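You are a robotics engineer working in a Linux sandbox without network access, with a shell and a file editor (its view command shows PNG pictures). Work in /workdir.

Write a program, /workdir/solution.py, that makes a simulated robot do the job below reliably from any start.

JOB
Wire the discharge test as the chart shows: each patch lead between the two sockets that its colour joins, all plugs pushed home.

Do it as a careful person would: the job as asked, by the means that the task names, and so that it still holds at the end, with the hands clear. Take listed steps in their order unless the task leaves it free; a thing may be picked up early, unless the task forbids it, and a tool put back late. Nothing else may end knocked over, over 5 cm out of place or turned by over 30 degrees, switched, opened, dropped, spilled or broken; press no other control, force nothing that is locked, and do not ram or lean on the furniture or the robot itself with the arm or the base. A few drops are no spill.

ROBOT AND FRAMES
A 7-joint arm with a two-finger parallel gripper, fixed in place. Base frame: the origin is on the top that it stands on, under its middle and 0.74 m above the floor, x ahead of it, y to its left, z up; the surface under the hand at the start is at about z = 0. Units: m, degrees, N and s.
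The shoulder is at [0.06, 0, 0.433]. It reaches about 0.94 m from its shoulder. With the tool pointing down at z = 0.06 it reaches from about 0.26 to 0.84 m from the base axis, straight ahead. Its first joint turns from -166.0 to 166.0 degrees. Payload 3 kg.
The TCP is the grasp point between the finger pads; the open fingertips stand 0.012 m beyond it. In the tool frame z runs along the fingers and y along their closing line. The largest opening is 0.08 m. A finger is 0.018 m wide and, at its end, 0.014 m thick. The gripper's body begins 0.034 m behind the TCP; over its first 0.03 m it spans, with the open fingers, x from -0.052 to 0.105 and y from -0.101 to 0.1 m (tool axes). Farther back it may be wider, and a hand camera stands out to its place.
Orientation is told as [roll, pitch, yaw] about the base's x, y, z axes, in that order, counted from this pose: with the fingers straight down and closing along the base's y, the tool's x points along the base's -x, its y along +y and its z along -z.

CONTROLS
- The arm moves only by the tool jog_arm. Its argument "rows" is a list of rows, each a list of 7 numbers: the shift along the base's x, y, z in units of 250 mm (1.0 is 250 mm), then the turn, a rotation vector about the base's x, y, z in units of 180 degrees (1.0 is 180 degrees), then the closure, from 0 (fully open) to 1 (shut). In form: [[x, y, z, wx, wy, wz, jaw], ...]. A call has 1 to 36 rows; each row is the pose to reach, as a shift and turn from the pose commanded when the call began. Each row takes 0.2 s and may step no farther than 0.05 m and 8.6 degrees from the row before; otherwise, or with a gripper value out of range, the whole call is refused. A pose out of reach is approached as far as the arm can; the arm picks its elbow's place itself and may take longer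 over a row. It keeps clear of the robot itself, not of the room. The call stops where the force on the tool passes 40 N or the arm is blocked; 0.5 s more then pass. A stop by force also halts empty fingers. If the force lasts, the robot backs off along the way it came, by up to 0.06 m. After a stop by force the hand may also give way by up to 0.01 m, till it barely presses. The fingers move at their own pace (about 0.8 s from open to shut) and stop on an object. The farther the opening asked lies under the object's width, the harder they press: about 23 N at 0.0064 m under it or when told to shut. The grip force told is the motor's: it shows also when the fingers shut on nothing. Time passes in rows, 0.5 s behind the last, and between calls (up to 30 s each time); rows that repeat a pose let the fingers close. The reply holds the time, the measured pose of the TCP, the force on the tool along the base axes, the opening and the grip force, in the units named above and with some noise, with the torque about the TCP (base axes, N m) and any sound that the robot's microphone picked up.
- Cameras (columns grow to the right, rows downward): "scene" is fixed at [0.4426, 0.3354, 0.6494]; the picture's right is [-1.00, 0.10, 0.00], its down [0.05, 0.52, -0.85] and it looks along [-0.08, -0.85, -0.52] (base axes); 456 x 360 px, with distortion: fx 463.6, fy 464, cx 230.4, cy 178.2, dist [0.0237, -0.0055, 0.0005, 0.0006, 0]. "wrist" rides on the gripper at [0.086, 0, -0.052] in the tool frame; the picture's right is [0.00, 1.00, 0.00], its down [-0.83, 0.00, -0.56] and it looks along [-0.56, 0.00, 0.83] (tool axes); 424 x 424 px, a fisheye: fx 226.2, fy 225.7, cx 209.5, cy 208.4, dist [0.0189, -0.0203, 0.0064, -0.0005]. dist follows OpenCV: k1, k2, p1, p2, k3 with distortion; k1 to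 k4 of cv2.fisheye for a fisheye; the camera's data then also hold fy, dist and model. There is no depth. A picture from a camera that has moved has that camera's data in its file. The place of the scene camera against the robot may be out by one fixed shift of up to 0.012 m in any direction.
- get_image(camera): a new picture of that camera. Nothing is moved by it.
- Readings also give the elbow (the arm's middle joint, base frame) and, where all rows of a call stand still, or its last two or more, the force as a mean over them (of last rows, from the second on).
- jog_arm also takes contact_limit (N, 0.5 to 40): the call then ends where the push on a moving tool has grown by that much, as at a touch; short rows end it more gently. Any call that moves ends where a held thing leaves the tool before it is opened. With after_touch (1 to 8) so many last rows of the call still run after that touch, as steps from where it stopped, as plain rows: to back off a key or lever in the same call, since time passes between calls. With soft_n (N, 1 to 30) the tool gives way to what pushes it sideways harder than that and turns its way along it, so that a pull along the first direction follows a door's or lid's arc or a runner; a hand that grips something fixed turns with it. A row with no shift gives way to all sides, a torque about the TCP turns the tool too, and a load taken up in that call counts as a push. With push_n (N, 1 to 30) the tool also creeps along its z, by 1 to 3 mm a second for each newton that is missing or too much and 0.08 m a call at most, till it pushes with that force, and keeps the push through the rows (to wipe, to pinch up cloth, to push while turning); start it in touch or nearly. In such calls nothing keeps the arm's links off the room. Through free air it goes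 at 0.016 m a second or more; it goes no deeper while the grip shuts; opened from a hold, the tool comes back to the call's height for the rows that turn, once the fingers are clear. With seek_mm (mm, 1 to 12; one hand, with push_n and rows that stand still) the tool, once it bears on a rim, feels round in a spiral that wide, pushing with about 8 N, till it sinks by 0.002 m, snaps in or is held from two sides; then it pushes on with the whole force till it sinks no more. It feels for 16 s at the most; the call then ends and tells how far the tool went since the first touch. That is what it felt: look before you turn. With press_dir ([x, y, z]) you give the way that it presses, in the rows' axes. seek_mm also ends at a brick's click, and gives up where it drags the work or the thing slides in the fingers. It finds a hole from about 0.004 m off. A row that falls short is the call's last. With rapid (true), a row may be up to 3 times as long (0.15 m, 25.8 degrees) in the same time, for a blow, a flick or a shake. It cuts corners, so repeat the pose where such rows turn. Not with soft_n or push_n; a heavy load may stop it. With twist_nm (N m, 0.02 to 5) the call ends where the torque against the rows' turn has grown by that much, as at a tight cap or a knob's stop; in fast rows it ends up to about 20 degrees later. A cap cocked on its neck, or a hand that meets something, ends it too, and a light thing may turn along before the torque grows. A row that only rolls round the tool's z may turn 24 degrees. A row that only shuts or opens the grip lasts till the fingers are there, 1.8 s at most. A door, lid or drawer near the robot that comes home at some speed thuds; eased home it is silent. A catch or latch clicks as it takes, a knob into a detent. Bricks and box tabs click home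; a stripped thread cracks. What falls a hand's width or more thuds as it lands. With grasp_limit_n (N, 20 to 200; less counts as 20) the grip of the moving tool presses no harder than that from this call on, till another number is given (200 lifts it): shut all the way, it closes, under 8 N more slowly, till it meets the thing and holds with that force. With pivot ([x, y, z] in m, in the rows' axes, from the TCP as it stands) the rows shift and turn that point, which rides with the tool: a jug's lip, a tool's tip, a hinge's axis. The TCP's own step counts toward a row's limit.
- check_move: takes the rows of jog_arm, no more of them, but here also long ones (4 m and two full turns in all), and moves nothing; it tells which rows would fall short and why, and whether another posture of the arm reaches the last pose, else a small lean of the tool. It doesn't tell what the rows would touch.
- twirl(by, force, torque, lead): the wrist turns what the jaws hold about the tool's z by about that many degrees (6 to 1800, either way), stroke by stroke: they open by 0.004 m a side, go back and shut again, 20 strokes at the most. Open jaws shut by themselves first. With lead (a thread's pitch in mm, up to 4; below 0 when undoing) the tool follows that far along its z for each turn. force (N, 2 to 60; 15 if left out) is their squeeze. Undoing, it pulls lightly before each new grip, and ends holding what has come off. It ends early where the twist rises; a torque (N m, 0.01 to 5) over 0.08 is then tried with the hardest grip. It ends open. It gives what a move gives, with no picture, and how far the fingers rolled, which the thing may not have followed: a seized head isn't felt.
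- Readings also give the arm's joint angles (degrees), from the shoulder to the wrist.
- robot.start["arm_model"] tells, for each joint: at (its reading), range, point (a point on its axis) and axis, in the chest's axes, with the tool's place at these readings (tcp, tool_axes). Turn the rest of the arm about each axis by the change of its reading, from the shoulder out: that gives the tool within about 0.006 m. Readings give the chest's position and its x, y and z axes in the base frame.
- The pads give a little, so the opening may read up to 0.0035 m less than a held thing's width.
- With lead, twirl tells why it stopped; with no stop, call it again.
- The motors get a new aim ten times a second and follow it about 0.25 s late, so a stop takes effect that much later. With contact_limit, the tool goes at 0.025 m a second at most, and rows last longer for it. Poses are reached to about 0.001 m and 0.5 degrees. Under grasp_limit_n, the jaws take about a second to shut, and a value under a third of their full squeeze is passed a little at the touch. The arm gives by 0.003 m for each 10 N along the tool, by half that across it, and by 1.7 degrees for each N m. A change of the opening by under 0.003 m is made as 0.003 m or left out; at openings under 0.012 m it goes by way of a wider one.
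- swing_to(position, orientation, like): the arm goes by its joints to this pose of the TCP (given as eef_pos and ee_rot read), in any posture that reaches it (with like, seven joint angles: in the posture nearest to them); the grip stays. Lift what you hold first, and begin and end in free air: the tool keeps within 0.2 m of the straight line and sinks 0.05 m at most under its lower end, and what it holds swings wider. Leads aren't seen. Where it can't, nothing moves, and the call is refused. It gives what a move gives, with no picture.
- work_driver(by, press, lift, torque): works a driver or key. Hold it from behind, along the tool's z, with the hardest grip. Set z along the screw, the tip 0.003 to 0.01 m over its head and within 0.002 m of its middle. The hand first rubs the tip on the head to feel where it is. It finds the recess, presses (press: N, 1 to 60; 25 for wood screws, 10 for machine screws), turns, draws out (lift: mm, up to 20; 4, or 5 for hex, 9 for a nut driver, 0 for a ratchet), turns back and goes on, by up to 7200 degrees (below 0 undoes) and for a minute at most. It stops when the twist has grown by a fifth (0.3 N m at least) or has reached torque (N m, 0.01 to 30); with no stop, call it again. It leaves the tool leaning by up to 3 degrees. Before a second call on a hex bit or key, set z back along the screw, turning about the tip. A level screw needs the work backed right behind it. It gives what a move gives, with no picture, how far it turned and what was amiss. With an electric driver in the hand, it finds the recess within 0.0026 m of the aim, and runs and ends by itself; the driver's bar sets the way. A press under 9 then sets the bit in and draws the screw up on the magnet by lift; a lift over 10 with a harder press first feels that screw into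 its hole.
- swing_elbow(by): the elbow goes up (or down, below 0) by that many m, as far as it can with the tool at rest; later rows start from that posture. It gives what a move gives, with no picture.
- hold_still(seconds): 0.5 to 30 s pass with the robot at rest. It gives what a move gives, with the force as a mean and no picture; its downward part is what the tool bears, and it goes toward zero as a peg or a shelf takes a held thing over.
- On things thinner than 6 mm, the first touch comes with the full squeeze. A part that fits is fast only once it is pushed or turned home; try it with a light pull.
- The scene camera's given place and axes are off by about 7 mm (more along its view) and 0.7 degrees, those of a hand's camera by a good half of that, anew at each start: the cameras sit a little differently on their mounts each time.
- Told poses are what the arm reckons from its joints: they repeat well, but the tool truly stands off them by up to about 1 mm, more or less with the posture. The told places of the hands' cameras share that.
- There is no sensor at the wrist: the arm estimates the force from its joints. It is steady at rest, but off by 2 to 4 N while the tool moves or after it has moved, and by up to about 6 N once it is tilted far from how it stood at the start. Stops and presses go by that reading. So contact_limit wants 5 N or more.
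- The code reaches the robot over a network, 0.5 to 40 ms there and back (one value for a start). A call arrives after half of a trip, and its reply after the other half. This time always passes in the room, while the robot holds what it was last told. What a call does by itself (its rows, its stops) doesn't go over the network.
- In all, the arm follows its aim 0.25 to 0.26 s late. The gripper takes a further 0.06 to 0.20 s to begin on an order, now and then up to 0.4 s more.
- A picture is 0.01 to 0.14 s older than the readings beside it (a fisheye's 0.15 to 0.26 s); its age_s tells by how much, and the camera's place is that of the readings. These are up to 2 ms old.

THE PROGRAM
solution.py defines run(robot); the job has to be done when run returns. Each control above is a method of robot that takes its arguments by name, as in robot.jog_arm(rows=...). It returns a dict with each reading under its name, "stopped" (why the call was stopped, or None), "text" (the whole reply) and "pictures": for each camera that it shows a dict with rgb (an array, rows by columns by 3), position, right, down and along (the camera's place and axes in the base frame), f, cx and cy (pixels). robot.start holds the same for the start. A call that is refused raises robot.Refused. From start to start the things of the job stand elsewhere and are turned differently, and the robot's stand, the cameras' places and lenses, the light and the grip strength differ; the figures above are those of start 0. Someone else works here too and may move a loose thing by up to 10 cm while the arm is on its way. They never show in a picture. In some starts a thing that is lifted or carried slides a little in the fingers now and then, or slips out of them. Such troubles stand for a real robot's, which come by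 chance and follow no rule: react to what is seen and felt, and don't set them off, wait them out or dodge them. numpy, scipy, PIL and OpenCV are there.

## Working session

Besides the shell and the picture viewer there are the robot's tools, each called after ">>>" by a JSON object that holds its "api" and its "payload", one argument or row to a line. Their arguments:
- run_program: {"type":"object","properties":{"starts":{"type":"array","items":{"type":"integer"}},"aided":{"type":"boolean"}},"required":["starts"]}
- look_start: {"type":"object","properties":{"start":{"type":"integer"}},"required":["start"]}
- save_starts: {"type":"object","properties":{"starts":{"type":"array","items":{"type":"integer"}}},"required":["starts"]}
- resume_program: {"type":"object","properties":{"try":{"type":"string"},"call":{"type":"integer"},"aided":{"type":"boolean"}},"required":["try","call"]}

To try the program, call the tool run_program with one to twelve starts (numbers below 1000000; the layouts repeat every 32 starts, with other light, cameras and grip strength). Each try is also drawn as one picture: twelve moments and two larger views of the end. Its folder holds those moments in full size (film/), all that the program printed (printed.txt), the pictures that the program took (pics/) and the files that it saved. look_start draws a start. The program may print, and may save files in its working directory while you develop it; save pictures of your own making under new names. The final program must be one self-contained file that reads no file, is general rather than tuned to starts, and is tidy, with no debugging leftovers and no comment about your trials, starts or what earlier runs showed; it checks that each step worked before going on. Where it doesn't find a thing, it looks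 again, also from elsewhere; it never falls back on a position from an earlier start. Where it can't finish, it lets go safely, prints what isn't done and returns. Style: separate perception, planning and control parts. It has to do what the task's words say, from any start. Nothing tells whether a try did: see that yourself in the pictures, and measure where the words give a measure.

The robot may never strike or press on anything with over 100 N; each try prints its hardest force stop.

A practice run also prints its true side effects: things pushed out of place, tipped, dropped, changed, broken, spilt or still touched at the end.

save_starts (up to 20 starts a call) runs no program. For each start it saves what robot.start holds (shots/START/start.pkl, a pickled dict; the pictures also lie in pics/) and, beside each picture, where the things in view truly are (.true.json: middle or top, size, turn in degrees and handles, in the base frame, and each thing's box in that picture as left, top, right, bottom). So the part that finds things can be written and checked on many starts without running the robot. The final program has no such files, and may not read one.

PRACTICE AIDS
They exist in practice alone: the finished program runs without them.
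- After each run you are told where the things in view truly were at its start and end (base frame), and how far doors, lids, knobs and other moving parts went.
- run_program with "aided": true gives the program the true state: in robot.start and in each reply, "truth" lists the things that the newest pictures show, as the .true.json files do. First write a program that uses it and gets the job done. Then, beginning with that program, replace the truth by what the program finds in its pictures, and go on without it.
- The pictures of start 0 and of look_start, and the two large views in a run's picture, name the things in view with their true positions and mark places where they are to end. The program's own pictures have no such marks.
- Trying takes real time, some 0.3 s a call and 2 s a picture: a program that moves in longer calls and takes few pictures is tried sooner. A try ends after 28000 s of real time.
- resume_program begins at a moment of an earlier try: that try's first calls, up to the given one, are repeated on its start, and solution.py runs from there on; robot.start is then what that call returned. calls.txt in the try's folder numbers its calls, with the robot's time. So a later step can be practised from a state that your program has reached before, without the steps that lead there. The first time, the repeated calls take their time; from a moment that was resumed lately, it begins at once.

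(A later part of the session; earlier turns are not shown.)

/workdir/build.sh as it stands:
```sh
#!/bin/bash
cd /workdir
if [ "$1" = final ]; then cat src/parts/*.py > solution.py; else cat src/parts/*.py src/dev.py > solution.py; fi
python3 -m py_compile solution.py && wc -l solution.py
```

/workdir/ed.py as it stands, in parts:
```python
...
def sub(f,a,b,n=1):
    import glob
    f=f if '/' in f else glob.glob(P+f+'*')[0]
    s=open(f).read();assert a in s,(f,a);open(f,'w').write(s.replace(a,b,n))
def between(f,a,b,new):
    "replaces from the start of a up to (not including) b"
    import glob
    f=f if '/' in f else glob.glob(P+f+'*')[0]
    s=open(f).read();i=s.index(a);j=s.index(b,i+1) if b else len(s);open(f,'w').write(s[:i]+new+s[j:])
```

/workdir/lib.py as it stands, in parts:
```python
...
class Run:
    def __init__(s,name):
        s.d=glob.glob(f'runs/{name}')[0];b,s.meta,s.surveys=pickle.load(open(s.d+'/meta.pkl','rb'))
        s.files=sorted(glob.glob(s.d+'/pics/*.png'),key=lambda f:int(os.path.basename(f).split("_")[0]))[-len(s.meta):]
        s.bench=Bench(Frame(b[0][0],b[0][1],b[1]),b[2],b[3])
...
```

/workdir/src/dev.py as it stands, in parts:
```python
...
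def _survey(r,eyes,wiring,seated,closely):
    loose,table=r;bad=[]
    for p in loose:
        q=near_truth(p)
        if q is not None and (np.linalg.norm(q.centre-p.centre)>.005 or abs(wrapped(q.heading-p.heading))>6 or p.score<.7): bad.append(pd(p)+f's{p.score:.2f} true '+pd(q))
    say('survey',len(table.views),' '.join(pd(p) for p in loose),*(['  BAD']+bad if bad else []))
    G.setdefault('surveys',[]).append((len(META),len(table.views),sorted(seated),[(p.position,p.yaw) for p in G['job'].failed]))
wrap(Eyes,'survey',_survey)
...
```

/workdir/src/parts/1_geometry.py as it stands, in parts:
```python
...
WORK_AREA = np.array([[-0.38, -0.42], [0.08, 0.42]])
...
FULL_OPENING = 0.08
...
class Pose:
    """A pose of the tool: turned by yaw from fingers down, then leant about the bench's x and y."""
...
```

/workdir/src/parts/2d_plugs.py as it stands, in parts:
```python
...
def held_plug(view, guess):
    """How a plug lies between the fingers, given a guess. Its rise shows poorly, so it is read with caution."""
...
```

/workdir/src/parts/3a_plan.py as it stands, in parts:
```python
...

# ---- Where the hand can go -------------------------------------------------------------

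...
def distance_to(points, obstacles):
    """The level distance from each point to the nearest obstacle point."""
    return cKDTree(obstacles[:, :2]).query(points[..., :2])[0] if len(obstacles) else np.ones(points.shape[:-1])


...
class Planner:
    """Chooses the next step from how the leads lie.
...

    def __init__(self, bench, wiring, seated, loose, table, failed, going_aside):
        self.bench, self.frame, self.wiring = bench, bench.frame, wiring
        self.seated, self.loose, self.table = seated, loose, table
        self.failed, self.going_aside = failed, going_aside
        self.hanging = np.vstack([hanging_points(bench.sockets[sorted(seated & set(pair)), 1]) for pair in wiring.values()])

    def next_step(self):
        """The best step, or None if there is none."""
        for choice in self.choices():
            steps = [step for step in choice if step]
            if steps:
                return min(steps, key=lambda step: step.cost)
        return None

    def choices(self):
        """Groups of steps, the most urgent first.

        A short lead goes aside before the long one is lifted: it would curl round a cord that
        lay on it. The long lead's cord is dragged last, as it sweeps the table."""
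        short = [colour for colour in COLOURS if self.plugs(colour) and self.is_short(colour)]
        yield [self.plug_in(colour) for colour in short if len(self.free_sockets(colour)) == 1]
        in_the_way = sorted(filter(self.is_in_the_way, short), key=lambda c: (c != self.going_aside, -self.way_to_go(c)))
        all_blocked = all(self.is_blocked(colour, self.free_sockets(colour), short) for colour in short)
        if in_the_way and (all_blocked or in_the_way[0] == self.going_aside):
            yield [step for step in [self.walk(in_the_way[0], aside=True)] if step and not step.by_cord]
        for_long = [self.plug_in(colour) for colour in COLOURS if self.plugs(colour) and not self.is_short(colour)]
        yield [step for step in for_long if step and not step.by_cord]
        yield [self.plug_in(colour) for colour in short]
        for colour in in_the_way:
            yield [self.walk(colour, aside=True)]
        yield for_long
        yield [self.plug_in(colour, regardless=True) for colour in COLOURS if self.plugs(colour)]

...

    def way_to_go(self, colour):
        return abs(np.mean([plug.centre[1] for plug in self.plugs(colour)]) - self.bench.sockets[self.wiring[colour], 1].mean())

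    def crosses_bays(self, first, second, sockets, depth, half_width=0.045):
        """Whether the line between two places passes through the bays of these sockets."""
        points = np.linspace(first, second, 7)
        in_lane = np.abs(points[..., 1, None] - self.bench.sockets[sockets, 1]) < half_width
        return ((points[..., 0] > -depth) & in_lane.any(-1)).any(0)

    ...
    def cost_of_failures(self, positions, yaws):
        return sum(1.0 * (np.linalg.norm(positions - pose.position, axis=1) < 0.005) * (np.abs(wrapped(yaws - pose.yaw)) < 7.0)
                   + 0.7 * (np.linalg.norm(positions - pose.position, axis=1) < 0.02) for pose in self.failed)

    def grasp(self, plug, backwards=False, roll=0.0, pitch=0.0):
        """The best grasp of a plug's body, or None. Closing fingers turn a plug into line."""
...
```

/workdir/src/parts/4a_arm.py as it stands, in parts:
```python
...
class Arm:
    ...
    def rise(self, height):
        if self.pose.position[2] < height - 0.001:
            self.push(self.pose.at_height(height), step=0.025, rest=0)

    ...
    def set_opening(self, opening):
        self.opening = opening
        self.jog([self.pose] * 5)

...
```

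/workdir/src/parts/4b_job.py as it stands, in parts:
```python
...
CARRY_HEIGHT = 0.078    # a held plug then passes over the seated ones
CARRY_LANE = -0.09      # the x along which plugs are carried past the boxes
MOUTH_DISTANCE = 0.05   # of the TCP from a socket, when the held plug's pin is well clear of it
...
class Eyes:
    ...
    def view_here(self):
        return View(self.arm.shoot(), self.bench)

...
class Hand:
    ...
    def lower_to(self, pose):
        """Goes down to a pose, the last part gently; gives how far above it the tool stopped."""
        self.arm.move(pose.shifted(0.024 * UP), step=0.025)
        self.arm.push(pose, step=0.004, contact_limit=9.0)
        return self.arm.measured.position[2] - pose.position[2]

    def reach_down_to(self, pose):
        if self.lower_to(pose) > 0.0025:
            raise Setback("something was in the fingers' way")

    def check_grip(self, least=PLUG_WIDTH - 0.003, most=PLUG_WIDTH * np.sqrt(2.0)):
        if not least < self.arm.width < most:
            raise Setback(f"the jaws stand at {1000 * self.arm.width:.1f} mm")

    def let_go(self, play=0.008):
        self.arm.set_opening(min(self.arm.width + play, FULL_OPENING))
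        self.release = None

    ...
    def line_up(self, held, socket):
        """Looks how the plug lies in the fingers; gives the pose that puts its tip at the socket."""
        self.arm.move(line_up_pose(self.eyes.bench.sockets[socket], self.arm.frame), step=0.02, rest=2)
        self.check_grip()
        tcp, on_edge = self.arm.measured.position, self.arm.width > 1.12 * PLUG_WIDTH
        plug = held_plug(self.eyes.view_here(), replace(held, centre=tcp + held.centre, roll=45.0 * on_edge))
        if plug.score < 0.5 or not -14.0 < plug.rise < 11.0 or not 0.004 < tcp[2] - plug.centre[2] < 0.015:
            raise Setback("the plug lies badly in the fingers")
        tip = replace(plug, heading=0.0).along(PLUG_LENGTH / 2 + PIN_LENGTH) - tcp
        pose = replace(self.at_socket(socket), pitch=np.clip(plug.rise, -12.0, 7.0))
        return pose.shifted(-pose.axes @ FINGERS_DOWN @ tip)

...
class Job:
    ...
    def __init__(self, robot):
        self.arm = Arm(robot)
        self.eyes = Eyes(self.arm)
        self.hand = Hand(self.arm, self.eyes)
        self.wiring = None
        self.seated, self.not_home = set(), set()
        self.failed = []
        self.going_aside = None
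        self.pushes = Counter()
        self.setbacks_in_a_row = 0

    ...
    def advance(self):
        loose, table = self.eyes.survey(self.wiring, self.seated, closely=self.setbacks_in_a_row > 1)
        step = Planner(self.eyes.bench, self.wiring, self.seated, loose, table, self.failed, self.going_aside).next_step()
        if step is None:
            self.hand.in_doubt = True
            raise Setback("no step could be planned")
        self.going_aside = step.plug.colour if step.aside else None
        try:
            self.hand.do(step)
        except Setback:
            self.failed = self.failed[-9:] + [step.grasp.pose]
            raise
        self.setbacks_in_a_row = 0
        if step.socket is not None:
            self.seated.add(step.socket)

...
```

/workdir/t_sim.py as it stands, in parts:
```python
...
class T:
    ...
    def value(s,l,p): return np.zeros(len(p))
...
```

```bash
cd /workdir; cat src/parts/2d_plugs.py; cat src/parts/4a_arm.py
```

```text
# ---- Plugs and cords -------------------------------------------------------------------


def plug_parts():
    """The corners of a plug's convex parts in its own axes: body, sleeve and the cord's start."""
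    def tube(*rings):
        return np.array([(x, *(width / 2 * direction(angle)[:2])) for x, width in rings for angle in range(0, 360, 30)])

    back, corner = -PLUG_LENGTH / 2, np.array([PLUG_LENGTH, PLUG_WIDTH, PLUG_WIDTH]) / 2
    faces = corner - PLUG_BEVEL * (1.0 - np.eye(3))
    return [np.vstack([grid(*np.column_stack([-face, face])) for face in faces]),
            tube((back, 0.0095), (back - SLEEVE_LENGTH, 0.0055)),
            tube((back - SLEEVE_LENGTH, CORD_WIDTH), (back - SLEEVE_LENGTH - 0.008, CORD_WIDTH))]


PLUG_PARTS = plug_parts()
RISE_OFFSET = -2.0  # the rise that the outline of a level plug between the fingers suggests


def outline_distance(view, plug, pixels):
    """How many pixels each of these lies outside the plug's outline (below 0 inside it)."""
    distances, axes = [], plug.axes
    for part in PLUG_PARTS:
        corners = view.project(plug.centre + part @ axes.T)
        hull = corners[cv2.convexHull(corners.astype(np.float32), returnPoints=False).ravel()]
        normals = (np.roll(hull, -1, axis=0) - hull) @ np.array([[0.0, -1.0], [1.0, 0.0]])
        normals /= np.linalg.norm(normals, axis=1, keepdims=True) + 1e-9
        distances.append((pixels @ normals.T - (hull * normals).sum(1)).max(1))
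    return np.min(distances, axis=0)


def pixels_round(view, plug, margin):
    """The pixels on a plug and within a margin (m) round it."""
    reach = max(3.0, margin * view.focal[0] / np.linalg.norm(plug.centre - view.position))
    corners = view.project(plug.centre + np.vstack(PLUG_PARTS[:2]) @ plug.axes.T)
    size = np.array(view.rgb.shape[1::-1])
    low, high = np.clip([corners.min(0) - reach, corners.max(0) + reach], 0, size).astype(int)
    pixels = grid(np.arange(low[0], high[0]), np.arange(low[1], high[1]))
    return pixels[outline_distance(view, plug, pixels) < reach]


def fit_plug(plug, evidence, spread):
    """Fits a plug's outline to pictures, and scores the fit (1 is best, 0 if too little shows).

    evidence holds (view, how much each pixel has the plug's colour, which pixels count).
    spread tells how far the plug may be from the guess: along its pin, across it, in height,
    in heading and in rise; a 0 keeps that figure."""
    spread = np.array([*spread, 0.7])
    free, guess = spread > 0, plug

    def changed(values):
        change = np.zeros(6)
        change[free] = values * spread[free]
        centre = guess.centre + turned(guess.heading * UP) @ change[:3]
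        swell = np.tanh(change[5])
        return replace(guess, centre=centre, heading=guess.heading + change[3], rise=guess.rise + change[4]), swell

    def misfit(values):
        candidate, swell = changed(values)
        errors = [(0.5 - 0.5 * np.tanh(outline_distance(view, candidate, pixels) - swell) - seen) * weight
                  for view, pixels, seen, weight in patches]
        return np.concatenate([*errors, values])

    values = np.zeros(free.sum())
    for margin in (0.006, 0.004):
        patches = []
        for view, colour, counts in evidence:
            pixels = pixels_round(view, plug, margin)
            counted = pixels[counts[pixels[:, 1], pixels[:, 0]]]
            if len(counted) > max(60, 0.4 * len(pixels)):
                patches.append((view, counted, colour[counted[:, 1], counted[:, 0]], 8.0 / len(pixels) ** 0.25))
        if not patches:
            return replace(plug, score=0.0)
        values = least_squares(misfit, values, max_nfev=15, xtol=1e-3, ftol=1e-3).x
        plug, swell = changed(values)

    scores = []
    for view, pixels, seen, _ in patches:
        distance = outline_distance(view, plug, pixels) - swell
        inside, outside = seen[distance < -1.0], seen[distance > 1.0]
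        scores.append(inside.mean() - outside.mean() if min(len(inside), len(outside)) > 10 else 0.0)
    return replace(plug, score=float(np.mean(sorted(scores)[-2:])))


def seated_plug(colour, socket):
    """A plug as it sits in the socket at this place."""
    return Plug(colour, socket - PLUG_LENGTH / 2 * AHEAD)


def seat_gap(views, colour, socket):
    """How far the plug in a socket is from home, or None if the views show no plug there."""
    home = seated_plug(colour, socket)
    views = sorted(views, key=lambda view: abs(view.position[1] - socket[1]))[:2]
    evidence = [(view, view.colours[colour] ** 3, view.table & ~view.covered(colour, 0.008)) for view in views]
    fits = [fit_plug(replace(home, centre=home.along(-gap)), evidence, (0.005, 0.0007, 0.0, 1.5, 0.0)) for gap in (0.001, 0.01)]
    best = max(fits, key=lambda fit: fit.score)
    gap = home.centre[0] - best.centre[0]
    return gap if best.score > 0.55 and abs(best.centre[1] - socket[1]) < 0.003 and -0.004 < gap < PIN_LENGTH else None


def held_plug(view, guess):
    """How a plug lies between the fingers, given a guess. Its rise shows poorly, so it is read with caution."""
    counts = view.table if guess.colour == "black" else view.before_table
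    evidence = [(view, view.colours[guess.colour], counts)]
    fits = [fit_plug(replace(guess, centre=guess.centre + shift * UP), evidence, (0.0, 0.001, 0.002, 1.5, 5.0))
            for shift in (0.0, -0.004, 0.004)]
    plug = max(fits, key=lambda fit: fit.score)
    rise = plug.rise - RISE_OFFSET
    return fit_plug(replace(plug, rise=rise * ramp(abs(rise), 1.5, 6.0)), evidence, (0.0, 0.001, 0.002, 1.5, 0.0))


class Cord:
    """The points of a cord, each with its heading and with the way along the cord from a plug."""

    def __init__(self, points, start):
        tree = cKDTree(points)
        points = np.array([points[near].mean(0) for near in tree.query_ball_point(points, 0.005)]).reshape(-1, 2)
        self.points = np.vstack([start[:2], np.unique(np.round(points / 0.003), axis=0) * 0.003])
        offsets = (self.points[:, None] - self.points) @ [1, 1j]
        gaps = np.abs(offsets)
        _, self.previous = dijkstra(gaps + 6.0 * np.maximum(gaps - 0.012, 0.0), indices=0, return_predecessors=True)
        self.lengths = np.array([np.linalg.norm(np.diff(self.way(index), axis=0), axis=1).sum() for index in range(len(gaps))])
        near = gaps < 0.014
        spread = (near * offsets ** 2).sum(1)
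        self.headings = np.degrees(np.angle(spread)) / 2
        straight = np.abs(spread) > 0.8 * (near * gaps ** 2).sum(1)
        self.is_plain = straight & (near.sum(1) >= 7) & (np.abs((near * offsets).sum(1)) < 0.003 * near.sum(1))

    def way(self, index):
        indices = [index]
        while indices[-1] > 0:
            indices.append(self.previous[indices[-1]])
        return self.points[indices]

    def course(self, index):
        """Evenly spaced points from this one back to the plug."""
        way = self.way(index)
        gone = np.append(0.0, np.cumsum(np.linalg.norm(np.diff(way, axis=0), axis=1)))
        marks = np.linspace(0.0, gone[-1], 2 + int(gone[-1] / 0.045))
        return np.column_stack([np.interp(marks, gone, coordinate) for coordinate in way.T])


class TableMap:
    """The table from above, pieced together from views: where each lead's colour shows."""

    CELL = 0.0015

    def __init__(self, views, seated=()):
        self.views = views
        self.x, self.y = (np.arange(low, high, self.CELL) for low, high in WORK_AREA.T)
        points = grid(self.x, self.y, [0.004]).reshape(len(self.x), len(self.y), 3)
        self.points = points[..., :2]
        usable = [view.table & ~self.pixels_of(view, seated) for view in views]
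        steepness = np.array([(view.sample(mask.astype(np.float32), points) > 0.99) * view.position[2]
                              / np.linalg.norm(points - view.position, axis=2) for view, mask in zip(views, usable)])
        self.seen = steepness.max(0) > 0.4
        self.evidence, self.colours = {}, {}
        for colour in COLOURS:
            images = [view.on_table(colour) for view in views]
            layers = np.array([view.sample(image, points) for view, image in zip(views, images)])
            self.colours[colour] = np.take_along_axis(layers, steepness.argmax(0)[None], 0)[0] * self.seen
            self.evidence[colour] = [(view, image, mask & ~view.covered(colour)) for view, image, mask in zip(views, images, usable)]

    @staticmethod
    def pixels_of(view, plugs):
        mask = np.zeros(view.table.shape, bool)
        for plug in plugs:
            pixels = pixels_round(view, plug, 0.003)
            mask[pixels[:, 1], pixels[:, 0]] = True
        return mask

    def value(self, layer, points):
        cells = (points[..., :2] - WORK_AREA[0]) / self.CELL
        return map_coordinates(layer, [cells[..., 0], cells[..., 1]], order=1)

    def cord_points(self, colours):
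        return self.points[np.any([self.colours[colour] > 0.5 for colour in colours], axis=0)]

    def trace_cord(self, plug):
        return Cord(self.cord_points([plug.colour]), plug.centre)

    def plug_guesses(self, colour):
        """Places and headings, best first, at which the map shows something like a plug."""
        layer = self.colours[colour]
        kernel = disc(0.011 / self.CELL).astype(np.float32)
        spots = self.points[::2, ::2][cv2.filter2D(layer, -1, kernel / kernel.sum())[::2, ::2] > 0.6]
        headings = np.arange(-180.0, 180.0, 12.0)

        def values(along, across):
            offsets = (grid(along, across) @ [1, 1j]) * np.exp(1j * np.radians(headings))[:, None]
            return self.value(layer, spots[:, None, None] + np.dstack([offsets.real, offsets.imag]))

        scores = (values(np.linspace(-0.014, 0.014, 6), [-0.004, 0.0, 0.004]).mean(2)
                  - values(np.linspace(-0.02, 0.024, 7), [-0.012, 0.012]).mean(2)
                  - 0.3 * values([0.022, 0.026], [-0.004, 0.0, 0.004]).mean(2)
                  + 0.2 * values([-0.022, -0.027], [-0.002, 0.0, 0.002]).max(2)
                  + 0.2 * values([-0.045], np.linspace(-0.015, 0.015, 13)).max(2)
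                  - 0.2 * values([0.045], np.linspace(-0.012, 0.012, 11)).max(2))
        guesses = []
        while len(guesses) < 4 and scores.size and scores.max() > 0.7:
            spot, heading = np.unravel_index(scores.argmax(), scores.shape)
            guesses.append(Plug(colour, np.append(spots[spot], PLUG_WIDTH / 2), headings[heading]))
            scores[np.linalg.norm(spots - spots[spot], axis=1) < 0.012] = 0.0
        return guesses

    def loose_plugs(self, colour):
        """The plugs of this colour that lie on the table, the surest first."""
        fits = [fit_plug(guess, self.evidence[colour], (0.006, 0.006, 0.002, 15.0, 2.5))
                for guess in self.plug_guesses(colour)]
        plugs = []
        for fit in sorted(fits, key=lambda plug: -plug.score):
            if fit.score > 0.6 and all(np.linalg.norm(fit.centre - plug.centre) > 0.0125 for plug in plugs):
                plugs.append(fit)
        return plugs

    def cord_end(self, colour, start):
        """A guess at a plug that doesn't show: the end of its cord that is farthest from start."""
        points = self.cord_points([colour])
        if len(points) < 40:
            return None
        cord = Cord(points, points[0] if start is None else start)
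        return Plug(colour, np.append(cord.points[cord.lengths.argmax()], PLUG_WIDTH / 2))

# ======================================================================================
# Control
# ======================================================================================


class Arm:
    """Moves the tool through poses of the bench frame and keeps track of what was commanded."""

    ROWS_PER_CALL = 20

    def __init__(self, robot):
        self.robot = robot
        self.frame = Frame()
        self.reply = robot.start
        self.opening = FULL_OPENING
        self.aim = self.told_place()
        self.cut_short = False

    def told_place(self):
        """The measured position and axes of the tool in the base frame."""
        turn = Rotation.from_euler("xyz", self.reply["ee_rot"], degrees=True)
        return np.array(self.reply["eef_pos"]), turn.as_matrix() @ FINGERS_DOWN

    def in_bench(self, position, axes):
        return Pose.of(self.frame.from_base(position), self.frame.axes.T @ axes)

    @property
    def pose(self):
        """The commanded pose."""
        return self.in_bench(*self.aim)

    @property
    def measured(self):
        return self.in_bench(*self.told_place())

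    @property
    def force(self):
        return np.array(self.reply["force"]) @ self.frame.axes

    @property
    def width(self):
        return self.reply["grip_width"]

    def path(self, targets, step):
        """Poses in short steps through the targets, turning the way that the last joint allows."""
        def numbers(pose, last_joint):
            yaw = wrapped(pose.yaw, azimuth(pose.position, self.frame) - last_joint)
            return np.array([*pose.position, yaw, pose.roll, pose.pitch])

        start, poses = numbers(self.pose, self.reply["joint angles"][6]), []
        for target in targets:
            change = numbers(target, LAST_JOINT_MIDDLE) - start
            count = 1 + int(max(np.linalg.norm(change[:3]) / step, np.linalg.norm(change[3:]) / 7.5))
            between = start + np.outer(np.arange(1, count + 1) / count, change)
            poses += [off_the_shoulder(Pose(row[:3], *row[3:]), self.frame) for row in between]
            start = between[-1]
        return poses

    def rows(self, poses):
        position, axes = self.aim
        return [[*((self.frame.to_base(pose.position) - position) / 0.25).tolist(),
                 *(Rotation.from_matrix(self.frame.axes @ pose.axes @ axes.T).as_rotvec() / np.pi).tolist(),
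                 float(1.0 - self.opening / FULL_OPENING)] for pose in poses]

    def can_reach(self, poses):
        return "would fall short" not in self.robot.check_move(rows=self.rows(poses))["text"]

    def jog(self, poses, **options):
        self.reply = self.robot.jog_arm(rows=self.rows(poses), **options)
        self.cut_short = bool(self.reply["stopped"]) or "out of reach" in self.reply["text"]
        if self.cut_short or "push_n" in options:
            self.aim = self.told_place()
        else:
            self.aim = self.frame.to_base(poses[-1].position), self.frame.axes @ poses[-1].axes

    def push(self, *targets, step=0.03, rest=1, **options):
        """Goes through the targets; tells whether it did so without a stop and without falling short."""
        poses = self.path(targets, step)
        poses += poses[-1:] * rest
        for first in range(0, len(poses), self.ROWS_PER_CALL):
            self.jog(poses[first:first + self.ROWS_PER_CALL], **options)
            if self.cut_short:
                return False
        return True

    def move(self, *targets, **options):
        """Goes through free air to the last of the targets, and checks that it got there."""
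        for attempt in range(2):
            if self.push(*targets[-attempt:], **options) and np.linalg.norm(self.measured.position - self.pose.position) < 0.0025:
                return
            if self.reply["stopped"]:
                raise Setback("the arm was stopped on its way")
            self.aim = self.told_place()
        raise Setback("the arm didn't reach its aim")

    def settle(self, pose):
        """Goes to a pose, then takes out what the arm lags behind it."""
        self.move(pose, step=0.02)
        for _ in range(2):
            self.push(self.pose.shifted(pose.position - self.measured.position))

    def rise(self, height):
        if self.pose.position[2] < height - 0.001:
            self.push(self.pose.at_height(height), step=0.025, rest=0)

    def unwind(self, pose):
        """If the arm has wound itself up, swings it into its usual posture at this free, upright pose."""
        joints = self.reply["joint angles"]
        if abs(joints[2]) < 70.0 and abs(joints[4]) < 85.0:
            return
        self.push(replace(self.pose, position=pose.position))
        position, yaw = self.frame.to_base(pose.position), wrapped(self.frame.heading + pose.yaw)
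        heading = bearing(position - SHOULDER)
        self.reply = self.robot.swing_to(position=position.tolist(), orientation=[0.0, 0.0, float(yaw)],
                                         like=[float(heading), 10.0, 0.0, 135.0, 0.0, 35.0, float(wrapped(heading - yaw))])
        self.aim = self.told_place()

    def set_opening(self, opening):
        self.opening = opening
        self.jog([self.pose] * 5)

    def shoot(self, camera="wrist"):
        picture = self.robot.get_image(camera=camera)["pictures"][camera]
        return Shot(picture, *self.told_place(), self.width)
```

```bash
cd /workdir; cat src/parts/1_geometry.py src/parts/2c_wrist.py; cat lib.py exp.py show.py pics.py t_sim.py ed.py
```

```text
"""Wires the discharge test as its chart shows.

The program finds the row of boxes, measures their sockets, reads the chart, and then
repeats one cycle till all plugs are home: look over the table, plan one step, do it.

Places are told in the bench frame: its origin lies on the table under the middle of the
boxes' fronts, x points into the sockets, y along the row and z up. Units: m, degrees, N.
"""
import itertools
from collections import Counter
from dataclasses import dataclass, field, replace

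import cv2
import numpy as np
from scipy.ndimage import map_coordinates
from scipy.optimize import least_squares, minimize
from scipy.sparse.csgraph import dijkstra
from scipy.spatial import cKDTree
from scipy.spatial.transform import Rotation

# ======================================================================================
# Geometry: frames, and the sizes of the things and of the robot
# ======================================================================================

AHEAD, LEFT, UP = np.eye(3)
FINGERS_DOWN = np.diag([-1.0, 1.0, -1.0])
COLOURS = ("red", "yellow", "blue", "black")

BOX_PITCH = 0.125
BOX_HEIGHT = 0.067
SOCKET_HEIGHT = 0.036
SOCKET_OFFSETS = np.array([(1.5 - k // 2) * BOX_PITCH + (0.5 - k % 2) * 0.06 for k in range(8)])
ROW_OF_BOXES = np.array([[0.0, -0.246, 0.0], [0.1, 0.246, BOX_HEIGHT]])
RAIL = np.array([[-0.003, -0.28, 0.0], [0.1, 0.28, 0.006]])
WORK_AREA = np.array([[-0.38, -0.42], [0.08, 0.42]])

PLUG_LENGTH = 0.032
PLUG_WIDTH = 0.013
PLUG_BEVEL = 0.0017
PIN_LENGTH = 0.02
SLEEVE_LENGTH = 0.009
CORD_WIDTH = 0.0036

FULL_OPENING = 0.08
FINGER_WIDTH = 0.018
FINGER_THICKNESS = 0.014
FINGER_OVERHANG = 0.012
HAND_HEIGHT = 0.034                         # of the gripper's body over the TCP
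SHOULDER = np.array([0.06, 0.0, 0.433])
WRIST_HEIGHT, WRIST_OFFSET = 0.207, 0.088   # of the wrist's middle, from the TCP along and across the tool
WRIST_RANGE = (0.23, 0.717)                 # of its distance from the shoulder
ROBOT_PLATE = np.array([[-0.19, -0.135, 0.0], [0.16, 0.215, 0.1]])


def direction(angle):
    """The level unit vector with this heading."""
    return np.array([np.cos(np.radians(angle)), np.sin(np.radians(angle)), 0.0])


def bearing(vector):
    return np.degrees(np.arctan2(vector[..., 1], vector[..., 0]))


def wrapped(angle, middle=0.0):
    """The same angle, within half a turn of the given middle."""
    return (angle - middle + 180.0) % 360.0 - 180.0 + middle


def turned(vector):
    """The rotation matrix of a rotation vector in degrees."""
    return Rotation.from_rotvec(vector, degrees=True).as_matrix()


def ramp(value, start, end):
    return np.clip((value - start) / (end - start), 0.0, 1.0)


def grid(*axes):
    """All combinations of the values on these axes, one in a row."""
    return np.stack(np.meshgrid(*axes, indexing="ij"), -1).reshape(-1, len(axes))


def distance_to_box(points, box):
    """How far points lie outside a box given by two corners (below 0 inside it)."""
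    beyond = np.maximum(box[0] - points, points - box[1])
    return np.linalg.norm(np.maximum(beyond, 0.0), axis=-1) + np.minimum(beyond.max(-1), 0.0)


class Frame:
    """A frame with a level x and y, given by its origin and heading in the base frame."""

    def __init__(self, x=0.0, y=0.0, heading=0.0):
        self.origin = np.array([x, y, 0.0])
        self.heading = heading
        self.axes = turned(heading * UP)

    def to_base(self, points):
        return self.origin + points @ self.axes.T

    def from_base(self, points):
        return (points - self.origin) @ self.axes


@dataclass(frozen=True)
class Pose:
    """A pose of the tool: turned by yaw from fingers down, then leant about the bench's x and y."""

    position: np.ndarray
    yaw: float = 0.0
    roll: float = 0.0
    pitch: float = 0.0

    @classmethod
    def of(cls, position, axes):
        lean = np.cross(UP, -axes[:, 2])
        sine = np.linalg.norm(lean)
        lean = lean * np.degrees(np.arctan2(sine, -axes[2, 2])) / max(sine, 1e-9)
        return cls(position, bearing(turned(-lean) @ -axes[:, 0]), lean[0], lean[1])

    @property
    def axes(self):
        return turned([self.roll, self.pitch, 0.0]) @ turned(self.yaw * UP) @ FINGERS_DOWN

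    def shifted(self, shift):
        return replace(self, position=self.position + shift)

    def at_height(self, z):
        return self.shifted((z - self.position[2]) * UP)


@dataclass(frozen=True)
class Plug:
    """A plug: the middle of its body, the heading of its pin and how far the pin points up.

    The score tells how well it fits the pictures; the roll is its turn about the pin."""

    colour: str
    centre: np.ndarray
    heading: float = 0.0
    rise: float = 0.0
    score: float = 0.0
    roll: float = 0.0

    @property
    def axes(self):
        return turned(self.heading * UP) @ turned(-self.rise * LEFT) @ turned(self.roll * AHEAD)

    def along(self, distance):
        return self.centre + np.multiply.outer(distance, self.axes[:, 0])


@dataclass
class Bench:
    """What is fixed during the job: the bench frame, the sockets and the hand camera's mount."""

    frame: Frame
    sockets: np.ndarray = field(default_factory=lambda: grid([0.0], SOCKET_OFFSETS, [SOCKET_HEIGHT]))
    mount: np.ndarray = field(default_factory=lambda: np.zeros(6))


@dataclass(frozen=True)
class Shot:
    """A picture, with the tool's place and axes in the base frame and the jaws' opening."""

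    picture: dict
    tcp: np.ndarray
    tool_axes: np.ndarray
    opening: float


class Setback(Exception):
    """A step did not work as planned; it may be tried again after a new look."""


# ---- Pictures of the hand camera -------------------------------------------------------


def disc(width):
    size = 2 * int(width / 2) + 1
    return cv2.getStructuringElement(cv2.MORPH_ELLIPSE, (size, size))


def rays_hit_box(origin, rays, box):
    with np.errstate(divide="ignore", invalid="ignore"):
        first, second = (box[0] - origin) / rays, (box[1] - origin) / rays
    return np.maximum(np.minimum(first, second).max(-1), 0.0) < np.maximum(first, second).min(-1)


class View(Camera):
    """A picture of the hand camera, with what each pixel may show and the leads' colours in it."""

    def __init__(self, shot, bench):
        super().__init__(shot.picture, bench.frame, bench.mount)
        self.rgb = shot.picture["rgb"]
        rays, off_axis = self.pixel_rays()
        self.clear = (off_axis < 1.08) & ~self.shows_hand(rays, shot, bench.frame)
        self.before_table = (off_axis < 1.08) & self.shows_table(rays, bench.frame)
        self.table = self.clear & self.before_table
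        self.colours = self.lead_colours()

    def pixels_for(self, size):
        """How many pixels a thing of this size spans on the table below the camera."""
        return size * self.focal[0] / max(self.position[2], 0.12)

    def on_table(self, colour):
        """A colour's map for things on the table; a gleam on a black plug is filled in."""
        seen = self.colours[colour] * self.table
        if colour != "black":
            return seen
        return np.maximum(seen, cv2.morphologyEx(seen, cv2.MORPH_CLOSE, disc(self.pixels_for(0.011)), borderValue=0))

    def covered(self, colour, margin=0.0):
        """The pixels on or by another coloured lead, which may hide one of this colour."""
        others = np.max([self.colours[other] for other in COLOURS if other not in (colour, "black")], axis=0)
        return cv2.dilate(others, disc(self.pixels_for(margin))) > 0.4

    def pixel_rays(self):
        rows, columns = np.indices(self.rgb.shape[:2])
        flat = (np.dstack([columns, rows]) - self.middle) / self.focal
        radius = np.maximum(np.linalg.norm(flat, axis=2, keepdims=True), 1e-9)
        angles = np.linspace(0.0, 1.4, 200)
        angle = np.interp(radius, self.fisheye_radius(angles), angles)
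        return np.dstack([flat / radius * np.sin(angle), np.cos(angle)]) @ self.axes, angle[..., 0]

    def shows_hand(self, rays, shot, frame):
        origin = (frame.to_base(self.position) - shot.tcp) @ shot.tool_axes
        rays = rays @ frame.axes.T @ shot.tool_axes
        inner = shot.opening / 2
        parts = [np.array([[-0.05, -1.0, -0.1], [0.02, 1.0, -0.027]])]
        for low, high in (([-0.011, inner - 0.001, -0.014], [0.011, inner + 0.017, 0.0135]),
                          ([-0.013, inner + 0.002, -0.034], [0.013, inner + 0.034, -0.002])):
            parts += [np.array([low, high]), np.array([low, high]) * [1, -1, 1]]
        return np.any([rays_hit_box(origin, rays, part) for part in parts], axis=0)

    def shows_table(self, rays, frame):
        spots = self.position[:2] + rays[..., :2] * self.position[2] / np.maximum(-rays[..., 2:], 1e-6)
        hidden = rays_hit_box(frame.to_base(self.position), rays @ frame.axes.T, ROBOT_PLATE + [[0, 0, 0.05], [0, 0, 0]])
        for box in (ROW_OF_BOXES, RAIL):
            hidden |= rays_hit_box(self.position, rays, box + [[-0.002], [0.002]])
        return (distance_to_box(spots, WORK_AREA) < 0.0) & ~hidden

    def lead_colours(self):
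        """For each lead's colour, how much each pixel looks like it (0 to 1)."""
        image = balanced(self.rgb, self.table if self.table.mean() > 0.1 else self.clear)
        image = cv2.GaussianBlur(image, (0, 0), 0.5)
        red, green, blue = np.moveaxis(image, 2, 0)
        level = image.mean(2)
        floor = np.maximum(image.max(2), 0.25)
        maps = {"red": ramp((red - 1.35 * np.maximum(green, blue)) / floor, 0.0, 0.5),
                "yellow": ramp((np.minimum(red, 1.3 * green) - blue) / floor, 0.2, 0.75) * ramp(green / red, 0.5, 0.62),
                "blue": ramp((blue - np.maximum(red, green)) / floor, 0.12, 0.5)}
        coloured = cv2.dilate(np.max(list(maps.values()), axis=0), disc(self.pixels_for(0.005)))
        light = cv2.morphologyEx(cv2.medianBlur(level, 5), cv2.MORPH_CLOSE, np.ones((61, 61), np.uint8))
        maps["black"] = ramp(level / np.minimum(light, 1.1), 0.75, 0.45) * ramp(coloured, 0.6, 0.3)
        return maps


# ---- The chart -------------------------------------------------------------------------

CHART_UP = np.array([np.sin(np.radians(28.5)), 0.0, np.cos(np.radians(28.5))])
CHART_PITCH = 0.0987
CHART_TERMINALS = np.array([(1.5 - k // 2) * CHART_PITCH + (0.5 - k % 2) * 0.0455 for k in range(8)])


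def chart_pattern():
    """Points inside (1) and just outside (-1) the chart's drawings of the coloured boxes."""
    points = []
    for box in (0, 2, 3):
        for across, up in grid(np.linspace(-0.048, 0.048, 13), np.linspace(0.162, 0.259, 13)):
            inside = abs(across) < 0.043 and 0.167 < up < 0.254
            points.append((*(up * CHART_UP + ((1.5 - box) * CHART_PITCH + across) * LEFT), box, 1 if inside else -1))
    return np.array(points)


def read_chart(view):
    """For each colour the two sockets that the chart joins with it, or None if it can't be read."""
    places = grid(np.arange(0.05, 0.35, 0.015), np.arange(-0.3, 0.3, 0.015), np.arange(-30.0, 31.0, 5.0))
    place, score = best_place(view, box_colour_maps(view.rgb) * view.clear, chart_pattern(), places)
    across, up = np.linspace(-0.01, 0.01, 21), np.linspace(0.15, 0.16, 6)
    wiring = {colour: [] for colour in COLOURS}
    for socket, terminal in enumerate(CHART_TERMINALS):
        points = Frame(*place).to_base((terminal + across)[:, None, None] * LEFT + up[:, None] * CHART_UP)
        match = {colour: view.sample(view.colours[colour] * view.clear, points).mean(1).max() for colour in COLOURS}
        colour = max(match, key=match.get)
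        if match[colour] > 0.4:
            wiring[colour].append(socket)
    return wiring if score > 0.35 and all(len(pair) == 2 for pair in wiring.values()) else None

import pickle,glob,time,sys,numpy as np
from mont import mont
DBG={}
for _f in sorted(glob.glob('/workdir/src/parts/*.py')): exec(compile(open(_f).read(),_f,'exec'))
GS=[0,2,3,4,5,7,9,11,13,14]
def gathered(s):
    o,h,out=pickle.load(open(f'runs/012_start{s}/gather.pkl','rb'))
    return Frame(o[0],o[1],h),[(x[0],Shot(*x[1:5]),x[5]) for x in out]
def bgr(a): return np.ascontiguousarray(a[...,::-1])
def bench_for(s):
    o,h,S,m=pickle.load(open('v/benches.pkl','rb'))[s];return Bench(Frame(o[0],o[1],h),S,m)
def true_plugs(truth,b):
    out=[]
    for x in truth:
        if 'plug' in x['name']:
            h=wrapped(x['yaw']+90-b.frame.heading);rise=x['tilt']-90
            out.append(Plug(x['name'].split()[0],b.frame.from_base(np.array(x['centre']))-.0105*direction(h),h,rise))
    return out
def show_map(M,plugs=(),truth=()):
    C=M.colours
    m=np.dstack([C['blue']+C['black'],C['yellow']+C['black'],C['red']+C['yellow']+C['black']])
    m=(np.clip(m,0,1)*200).astype(np.uint8);m[~M.seen]=(0,50,0);m=np.ascontiguousarray(m[::-1,::-1])
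    px=lambda p:(int((M.y[-1]-p[1])/M.CELL),int((M.x[-1]-p[0])/M.CELL))
    for p in plugs: cv2.arrowedLine(m,px(p.along(-.016)),px(p.along(.036)),(0,255,0),1)
    for p in truth: cv2.circle(m,px(p.centre),2,(255,0,255),-1)
    return m
def crop(view,plug,img=None,half=40,k=4,outline=True):
    c=view.project(plug.centre).astype(int);im=bgr(view.rgb) if img is None else cv2.cvtColor((img*255).astype(np.uint8),cv2.COLOR_GRAY2BGR)
    im=cv2.copyMakeBorder(im,300,300,300,300,0)[c[1]-half+300:c[1]+half+300,c[0]-half+300:c[0]+half+300]
    im=cv2.resize(im,None,fx=k,fy=k,interpolation=cv2.INTER_CUBIC)
    if outline:
      for part in PLUG_PARTS:
        q=(view.project(plug.centre+part@plug.axes.T)-c+half+.5)*k-.5
        cv2.polylines(im,[cv2.convexHull((q*16).astype(np.int32))],True,(0,255,0),1,cv2.LINE_AA,4)
    return im
import json,os
class Run:
    def __init__(s,name):
        s.d=glob.glob(f'runs/{name}')[0];b,s.meta,s.surveys=pickle.load(open(s.d+'/meta.pkl','rb'))
        s.files=sorted(glob.glob(s.d+'/pics/*.png'),key=lambda f:int(os.path.basename(f).split("_")[0]))[-len(s.meta):]
        s.bench=Bench(Frame(b[0][0],b[0][1],b[1]),b[2],b[3])
    def shot(s,p):
        "p counts from 1 as in the log"
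        n,pic,tcp,ax,op,tr=s.meta[p-1];f=s.files[p-1]
        return Shot({**pic,'rgb':cv2.imread(f)[...,::-1].copy()},tcp,ax,op)
    def view(s,p): return View(s.shot(p),s.bench)
    def truth(s,p): return true_plugs(s.meta[p-1][5] or [],s.bench)
    def tcp(s,p): return s.bench.frame.from_base(s.meta[p-1][2])
def mm(v): return np.round(np.array(v)*1000,1).tolist()
def pd(p): return f"{p.colour[:3]}{mm(p.centre)}h{p.heading:.0f}r{p.rise:.0f}s{p.score:.2f}"
def any_bench(s):
    B=pickle.load(open('v/benches.pkl','rb'))
    if s in B: return bench_for(s)
    f=glob.glob(f'runs/017_start{s}/bench.pkl')
    if f:
        o,h,S,m=pickle.load(open(f[0],'rb'));return Bench(Frame(o[0],o[1],h),S,m)
    st=pickle.load(open(f'shots/{s}/start.pkl','rb'));return Bench(find_row(st['pictures']['scene']))
def start_truth(s):
    out={}
    for c in ('scene','wrist'):
        d=json.load(open(f'shots/{s}/pics/000_{c}.true.json'))
        for x in d.get('things',d): out[(x['name'],tuple(x['centre']))]=x
    return list(out.values())
W={'red': [1, 2], 'yellow': [3, 4], 'blue': [5, 6], 'black': [0, 7]}
def planner(R,p):
    n,k,seated,failed=[x for x in R.surveys if x[0]==p][0];seated=set(seated)
    sitting=[seated_plug(c,R.bench.sockets[s]) for c in COLOURS for s in seated&set(W[c])]
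    M=TableMap([R.view(i) for i in range(p-k+1,p+1)],sitting)
    loose=[q for c in COLOURS for q in M.loose_plugs(c)[:len(set(W[c])-seated)]]
    return Planner(R.bench,W,seated,loose,M,[Pose(a,b) for a,b in failed],None)
def desc(st):
    if st is None: return None
    f=lambda v:np.round(np.array(v[:2])*1000).astype(int).tolist();g=st.grasp.pose
    return f"{st.plug.colour} {f(st.plug.centre)} h{st.plug.heading:.0f} y{g.yaw:.0f} lean{g.roll:.0f},{g.pitch:.0f} c{st.grasp.cost:.1f} -> "+(f"socket {st.socket}" if st.socket is not None else f"{f(st.release.position)}")+(f' CORD at {f(g.position)}' if st.by_cord else '')+f" cost {st.cost:.1f}"
"""exp.py RUN seated_list experiment_file : builds a solution.py that resumes with RUN's bench"""
import sys,glob,pickle,re,numpy as np
name,seated,f=sys.argv[1:4]
b,_,_=pickle.load(open(f'runs/{name}/meta.pkl','rb'))
rolls=re.search(r'rolls (\[.*\])',open(f'runs/{name}/log.txt').read())[1]
s=''.join(open(p).read() for p in sorted(glob.glob('src/parts/*.py')))+open('src/dev.py').read()
s+=f'''
def _prep(job):
    b=Bench(Frame({float(b[0][0])},{float(b[0][1])},{float(b[1])}),np.array({b[2].tolist()}),np.array({b[3].tolist()}))
    job.eyes.bench=b;job.arm.frame=b.frame;job.wiring={{'red':[1,2],'yellow':[3,4],'blue':[5,6],'black':[0,7]}}
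    job.hand.rolls={rolls};job.seated=set({seated})
    experiment(job)
Job.prepare=_prep
def experiment(job): pass
def stop(job): raise job.arm.robot.Refused('end of experiment')
def look(job,closely=False):
    loose,table=job.eyes.survey(job.wiring,job.seated,closely)
    return Planner(job.eyes.bench,job.wiring,job.seated,loose,table,[],None)
'''+(open(f).read() if f!='-' else '')
open('solution.py','w').write(s);compile(s,'s','exec')
import sys,re
# condensed log: only the eventful lines
f=open(f'runs/{sys.argv[1]}/log.txt').read().split('\n')
lo=int(sys.argv[2]) if len(sys.argv)>2 else 0; hi=int(sys.argv[3]) if len(sys.argv)>3 else 10**9
full=len(sys.argv)>4
for l in f:
    m=re.match(r'\[(\d+) ',l)
    if not m or not lo<=int(m[1])<=hi: continue
    if 'wiring' in l or "'heard: snap'" in l or 'slide True' in l: continue
    if 'the force on the tool changed' in l and not full: continue
    if '  held' in l and ' r0.0' in l and not full: continue
    if 'survey' in l and not full:
        if 'BAD' not in l: continue
        l=l[:l.index('survey')+9]+l[l.index('BAD'):]
    l=re.sub(r' t\d+ ',' ',l);l=l.replace(', ',',');l=re.sub(r' J \[.*','',l);l=re.sub(r' s0\.9\d| s1\.00| o25| c0\.0','',l)
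    l=re.sub(r' grasp \[[^\]]*\]','',l) if 'CORD' not in l else l
    print(l[:330 if full else 200])
import sys
exec(open('lib.py').read())
R=Run(sys.argv[1]);ims=[]
for p in sys.argv[4:]:
    im=cv2.imread(R.files[int(p)-1]);cv2.putText(im,p,(5,20),0,.6,(0,255,0),2);ims.append(im)
mont(ims,'v/a.png',int(sys.argv[2]),float(sys.argv[3]))
exec(open('lib.py').read())
class T:
    colours={c:0 for c in COLOURS}
    def __init__(s,P): s.P=P
    def cord_points(s,cs):
        out=[np.zeros((0,2))]
        for c in cs:
            q=[p for p in s.P if p.colour==c]
            if len(q)==2 and c!='black':
                a,b=[p.along(-.02)[:2] for p in q];t=np.linspace(0,1,60)[:,None];d=[direction(p.heading)[:2]*-.18 for p in q]
                out.append((1-t)**3*a+3*t*(1-t)**2*(a+d[0])+3*t*t*(1-t)*(b+d[1])+t**3*b)
        return np.vstack(out)
    def value(s,l,p): return np.zeros(len(p))
Planner.tug=lambda s,p:Step(p,Grasp(Pose(p.centre),0,0),0,release=Pose(np.array([-.22,-.1,.016])),by_cord=True)
for s in map(int,sys.argv[1:]) if sys.argv[1:] else range(16):
    b=any_bench(s);P=[replace(p,score=1) for p in true_plugs(start_truth(s),b)];seated=set();out=[];last=None
    for k in range(30):
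        st=Planner(b,W,seated,P,T(P),[],last).next_step()
        if st is None: out.append('NONE');break
        last=st.plug.colour if st.aside else None;P=[p for p in P if p is not st.plug];c=st.plug.colour[0].upper() if st.plug.colour!='black' else 'K'
        if st.socket is not None: seated.add(st.socket);out.append(f'{c}#{st.socket}')
        else: P.append(replace(st.plug,centre=st.release.position-GRIP_RISE*UP,heading=0));out.append(f"{c}{'~'*st.by_cord}({st.release.position[0]*100:.0f},{st.release.position[1]*100:.0f})")
        if len(seated)==8:break
    print(s,len(out),' '.join(out))
P='/workdir/src/parts/'
def sub(f,a,b,n=1):
    import glob
    f=f if '/' in f else glob.glob(P+f+'*')[0]
    s=open(f).read();assert a in s,(f,a);open(f,'w').write(s.replace(a,b,n))
def between(f,a,b,new):
    "replaces from the start of a up to (not including) b"
    import glob
    f=f if '/' in f else glob.glob(P+f+'*')[0]
    s=open(f).read();i=s.index(a);j=s.index(b,i+1) if b else len(s);open(f,'w').write(s[:i]+new+s[j:])
```

```bash
cd /workdir; cp -r src/parts v/parts_bak_022; python3 - <<'E'
exec(open('/workdir/ed.py').read())
sub('2d','''    def trace_cord(self, plug):''','''    def joins(self, plugs):
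        """Whether a cord shows all the way between these plugs, so that no other one lies on it."""
        pieces = cv2.connectedComponents((self.colours[plugs[0].colour] > 0.35).astype(np.uint8))[1]
        cells = [np.round((plug.centre[:2] - WORK_AREA[0]) / self.CELL).astype(int) for plug in plugs]
        return len({pieces[tuple(np.clip(cell, 0, np.array(pieces.shape) - 1))] for cell in cells}) == 1

    def trace_cord(self, plug):''')
sub('3a','''# ---- Where the hand can go''','''@dataclass
class Experience:
    """What the steps so far have shown: grasps that failed, and leads that wouldn't go aside."""

    failed: list = field(default_factory=list)
    stuck: Counter = field(default_factory=Counter)
    going_aside: str = None
    last_step: Step = None

    def note_step(self, step):
        self.last_step = step
        self.going_aside = step.plug.colour if step.aside else None

    def note_failure(self):
        self.failed = self.failed[-9:] + [self.last_step.grasp.pose]
        self.last_step = None

    def note_plugs(self, loose):
        """Checks that a plug which was laid aside has stayed there."""
        step, self.last_step = self.last_step, None
        if step is not None and step.aside:
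            places = np.array([plug.centre for plug in loose if plug.colour == step.plug.colour])
            if distance_to(step.release.position, places) > 0.03:
                self.stuck[step.plug.colour] += 1


# ---- Where the hand can go''')
sub('3a','''    def __init__(self, bench, wiring, seated, loose, table, failed, going_aside):
        self.bench, self.frame, self.wiring = bench, bench.frame, wiring
        self.seated, self.loose, self.table = seated, loose, table
        self.failed, self.going_aside = failed, going_aside
''','''    def __init__(self, bench, wiring, seated, loose, table, experience):
        self.bench, self.frame, self.wiring = bench, bench.frame, wiring
        self.seated, self.loose, self.table, self.experience = seated, loose, table, experience
''')
sub('3a','''key=lambda c: (c != self.going_aside, -self.way_to_go(c)))''','''key=self.reluctance)''')
sub('3a','''in_the_way[0] == self.going_aside''','''in_the_way[0] == self.experience.going_aside''')
between('3a','''    def way_to_go(self, colour):''','''    def crosses_bays''','''    def reluctance(self, colour):
        """Ranks a lead for going aside: best is one that lies on top and has far to go anyway."""
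        plugs = self.plugs(colour)
        way_to_go = abs(np.mean([plug.centre[1] for plug in plugs]) - self.bench.sockets[self.wiring[colour], 1].mean())
        return self.experience.stuck[colour], colour != self.experience.going_aside, not self.table.joins(plugs), -way_to_go

''')
sub('3a','for pose in self.failed)','for pose in self.experience.failed)')
sub('4b','''        self.failed = []
        self.going_aside = None
''','''        self.experience = Experience()
''')
sub('4b','''        step = Planner(self.eyes.bench, self.wiring, self.seated, loose, table, self.failed, self.going_aside).next_step()''',
'''        self.experience.note_plugs(loose)
        step = Planner(self.eyes.bench, self.wiring, self.seated, loose, table, self.experience).next_step()''')
sub('4b','''        self.going_aside = step.plug.colour if step.aside else None
''','''        self.experience.note_step(step)
''')
sub('4b','''            self.failed = self.failed[-9:] + [step.grasp.pose]
''','''            self.experience.note_failure()
''')
sub('4b','''        self.lower_to(pose)
        self.let_go()
''','''        self.lower_to(pose)
        self.let_go(0.02)
        self.arm.rise(SHEDDING_HEIGHT)
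        self.arm.set_opening(FULL_OPENING)
''')
sub('4b','def let_go(self, play=0.008):','def let_go(self, play):')
sub('4b','''CARRY_LANE =''','''SHEDDING_HEIGHT = 0.06  # the jaws can open fully here, and so lose what has caught in them
CARRY_LANE =''')
sub('4b','''        plug = held_plug(self.eyes.view_here(), replace(held, centre=tcp + held.centre, roll=45.0 * on_edge))
        if plug.score < 0.5 or not -14.0''','''        as_taken = replace(held, centre=tcp + held.centre, roll=45.0 * on_edge)
        as_seen = held_plug(self.eyes.view_here(), as_taken)
        plug = as_seen if as_seen.score > 0.75 else as_taken
        if not -14.0''')
sub('/workdir/src/dev.py',"G['job'].failed","G['job'].experience.failed")
sub('/workdir/lib.py',"[Pose(a,b) for a,b in failed],None)","Experience([Pose(a,b) for a,b in failed]))")
sub('/workdir/exp.py',"table,[],None)","table,Experience())")
sub('/workdir/t_sim.py',"T(P),[],last)","T(P),Experience(going_aside=last))")
sub('/workdir/t_sim.py',"    def value(","    def joins(s,p): return p[0].colour not in os.environ.get('PIN','')\n    def value(")
E
./build.sh; PIN=red,blue python3 t_sim.py 2 15 3 7; PIN=red,yellow python3 t_sim.py 2 15 3 7; grep -h "  held" runs/02[01]_*/log.txt | grep -o " s[01]\.[0-9]*" | sort | uniq -c | head -20
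```

```text
1827 solution.py
2 16 Y(-19,0) Y(-24,6) K#0 R(-11,3) R(-19,-6) R(-16,9) R(-8,3) B#6 B#5 R#1 R#2 Y(-13,-3) Y#3 Y#4 K~(-22,-10) K#7
15 16 Y(-16,6) Y(-24,12) Y(-24,6) K#0 R(-13,9) R(-11,3) R#1 R#2 B#6 B#5 Y(-16,-3) Y(-8,3) Y#4 Y#3 K~(-22,-10) K#7
3 17 Y(-16,0) Y(-24,6) K#0 R(-24,-3) R(-19,-9) R(-16,-9) R(-16,9) R(-8,3) B#6 B#5 R#1 R#2 Y(-13,-3) Y#3 Y#4 K~(-22,-10) K#7
7 22 Y(-16,22) Y(-24,9) Y(-24,16) R(-13,-9) R(-19,-16) R(-24,-3) R(-24,-9) K#7 K#0 B(-11,-6) B(-11,0) B#6 B#5 Y(-19,3) Y(-11,9) Y#4 Y#3 R(-22,6) R(-22,0) R(-16,16) R#2 R#1
2 17 B(-8,-16) B(-8,-9) R(-24,0) R(-24,-6) K#0 B#6 B#5 Y(-13,-3) Y#3 Y#4 R(-24,9) R(-22,3) R(-16,16) R#2 R#1 K~(-22,-10) K#7
15 16 B(-8,-16) B(-8,-9) R(-24,6) R(-24,0) K#0 B#6 B#5 Y(-8,3) Y(-11,9) Y#4 Y#3 R(-16,16) R#2 R#1 K~(-22,-10) K#7
3 20 B(-16,-3) B(-24,-9) B(-24,-3) K#0 Y(-13,-3) Y#3 Y#4 R(-19,-16) R(-22,3) R(-13,-9) R(-16,9) R(-22,3) R(-16,16) R#2 R#1 B(-13,-16) B#5 B#6 K~(-22,-10) K#7
7 23 B(-16,-6) B(-24,0) B(-24,-9) Y(-11,3) Y(-11,9) K#0 Y#4 Y#3 R(-16,-16) R(-24,-22) R(-24,-16) K#7 B(-22,-3) B(-13,-16) B#5 B#6 R(-27,-6) R(-22,-12) R(-22,6) R(-22,0) R(-16,16) R#2 R#1
      1  s0.00
      1  s0.63
      1  s0.64
      1  s0.69
      1  s0.81
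      1  s0.88
      1  s0.90
      9  s0.92
      9  s0.93
      8  s0.94
     13  s0.95
     15  s0.96
     24  s0.97
     19  s0.98
     11  s0.99
      6  s1.00
```

```bash
cd /workdir; python3 - <<'E'
import re,glob,numpy as np
for f in sorted(glob.glob('runs/02[01]_*/log.txt')):
    L=open(f).read().split('\n');last=None;out=[]
    for l in L:
        m=re.search(r'STEP (\w+)\[.*-> \[(-?\d+), (-?\d+)\]',l)
        if 'STEP' in l: last=(m[1],int(m[2]),int(m[3])) if m and 'CORD' not in l else None
        elif 'Setback' in l: last=None
        elif ' survey ' in l and last:
            P=[(int(a),int(b)) for a,b in re.findall(last[0]+r'\[(-?\d+), (-?\d+),',l.split('BAD')[0])]
            out.append(f"{last[0][0]}{min([np.hypot(a-last[1],b-last[2]) for a,b in P],default=999):.0f}");last=None
    print(f[5:-8],' '.join(out))
E
```

```text
020_start10 r8 r7 b3 b6 r11 y9 r19 r16 r6 r16 r16 r7
020_start11 r7 r30 r3 b4 b1 y3 y2 b2 r2
020_start15 r20 r2 b4 y2 y10 r0
020_start4 r0 r1 y4 y1 b1 r1 r2 r1 r3
020_start6 b2 r14 r4 r9 r2 r2 r5
020_start8 b2 r8 r6 r8 b1 r2 r1 r2 r3 r3
021_start10 r7 r4 r11 r0 b4 y22 y13 r0 r1
021_start11 r9 r2 r10 r4 b3 b3 y5 y1 b2 r1 r1 r4 r4
021_start12 r11 r2 r6 r2 b3 y2 r1 r3 r3 r1
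021_start13 r11 r2 r1 b2 y4 r2 r3 b4
021_start14 r9 r11 r3 y2 y1 r1 r2 r2 r1
021_start2 r35 r63 r138 y10 y5
021_start3 r4 r1 y5 r2 r3 r1 r4
021_start9 r9 r3 r2 b2 r4 r2 r3 r3
```

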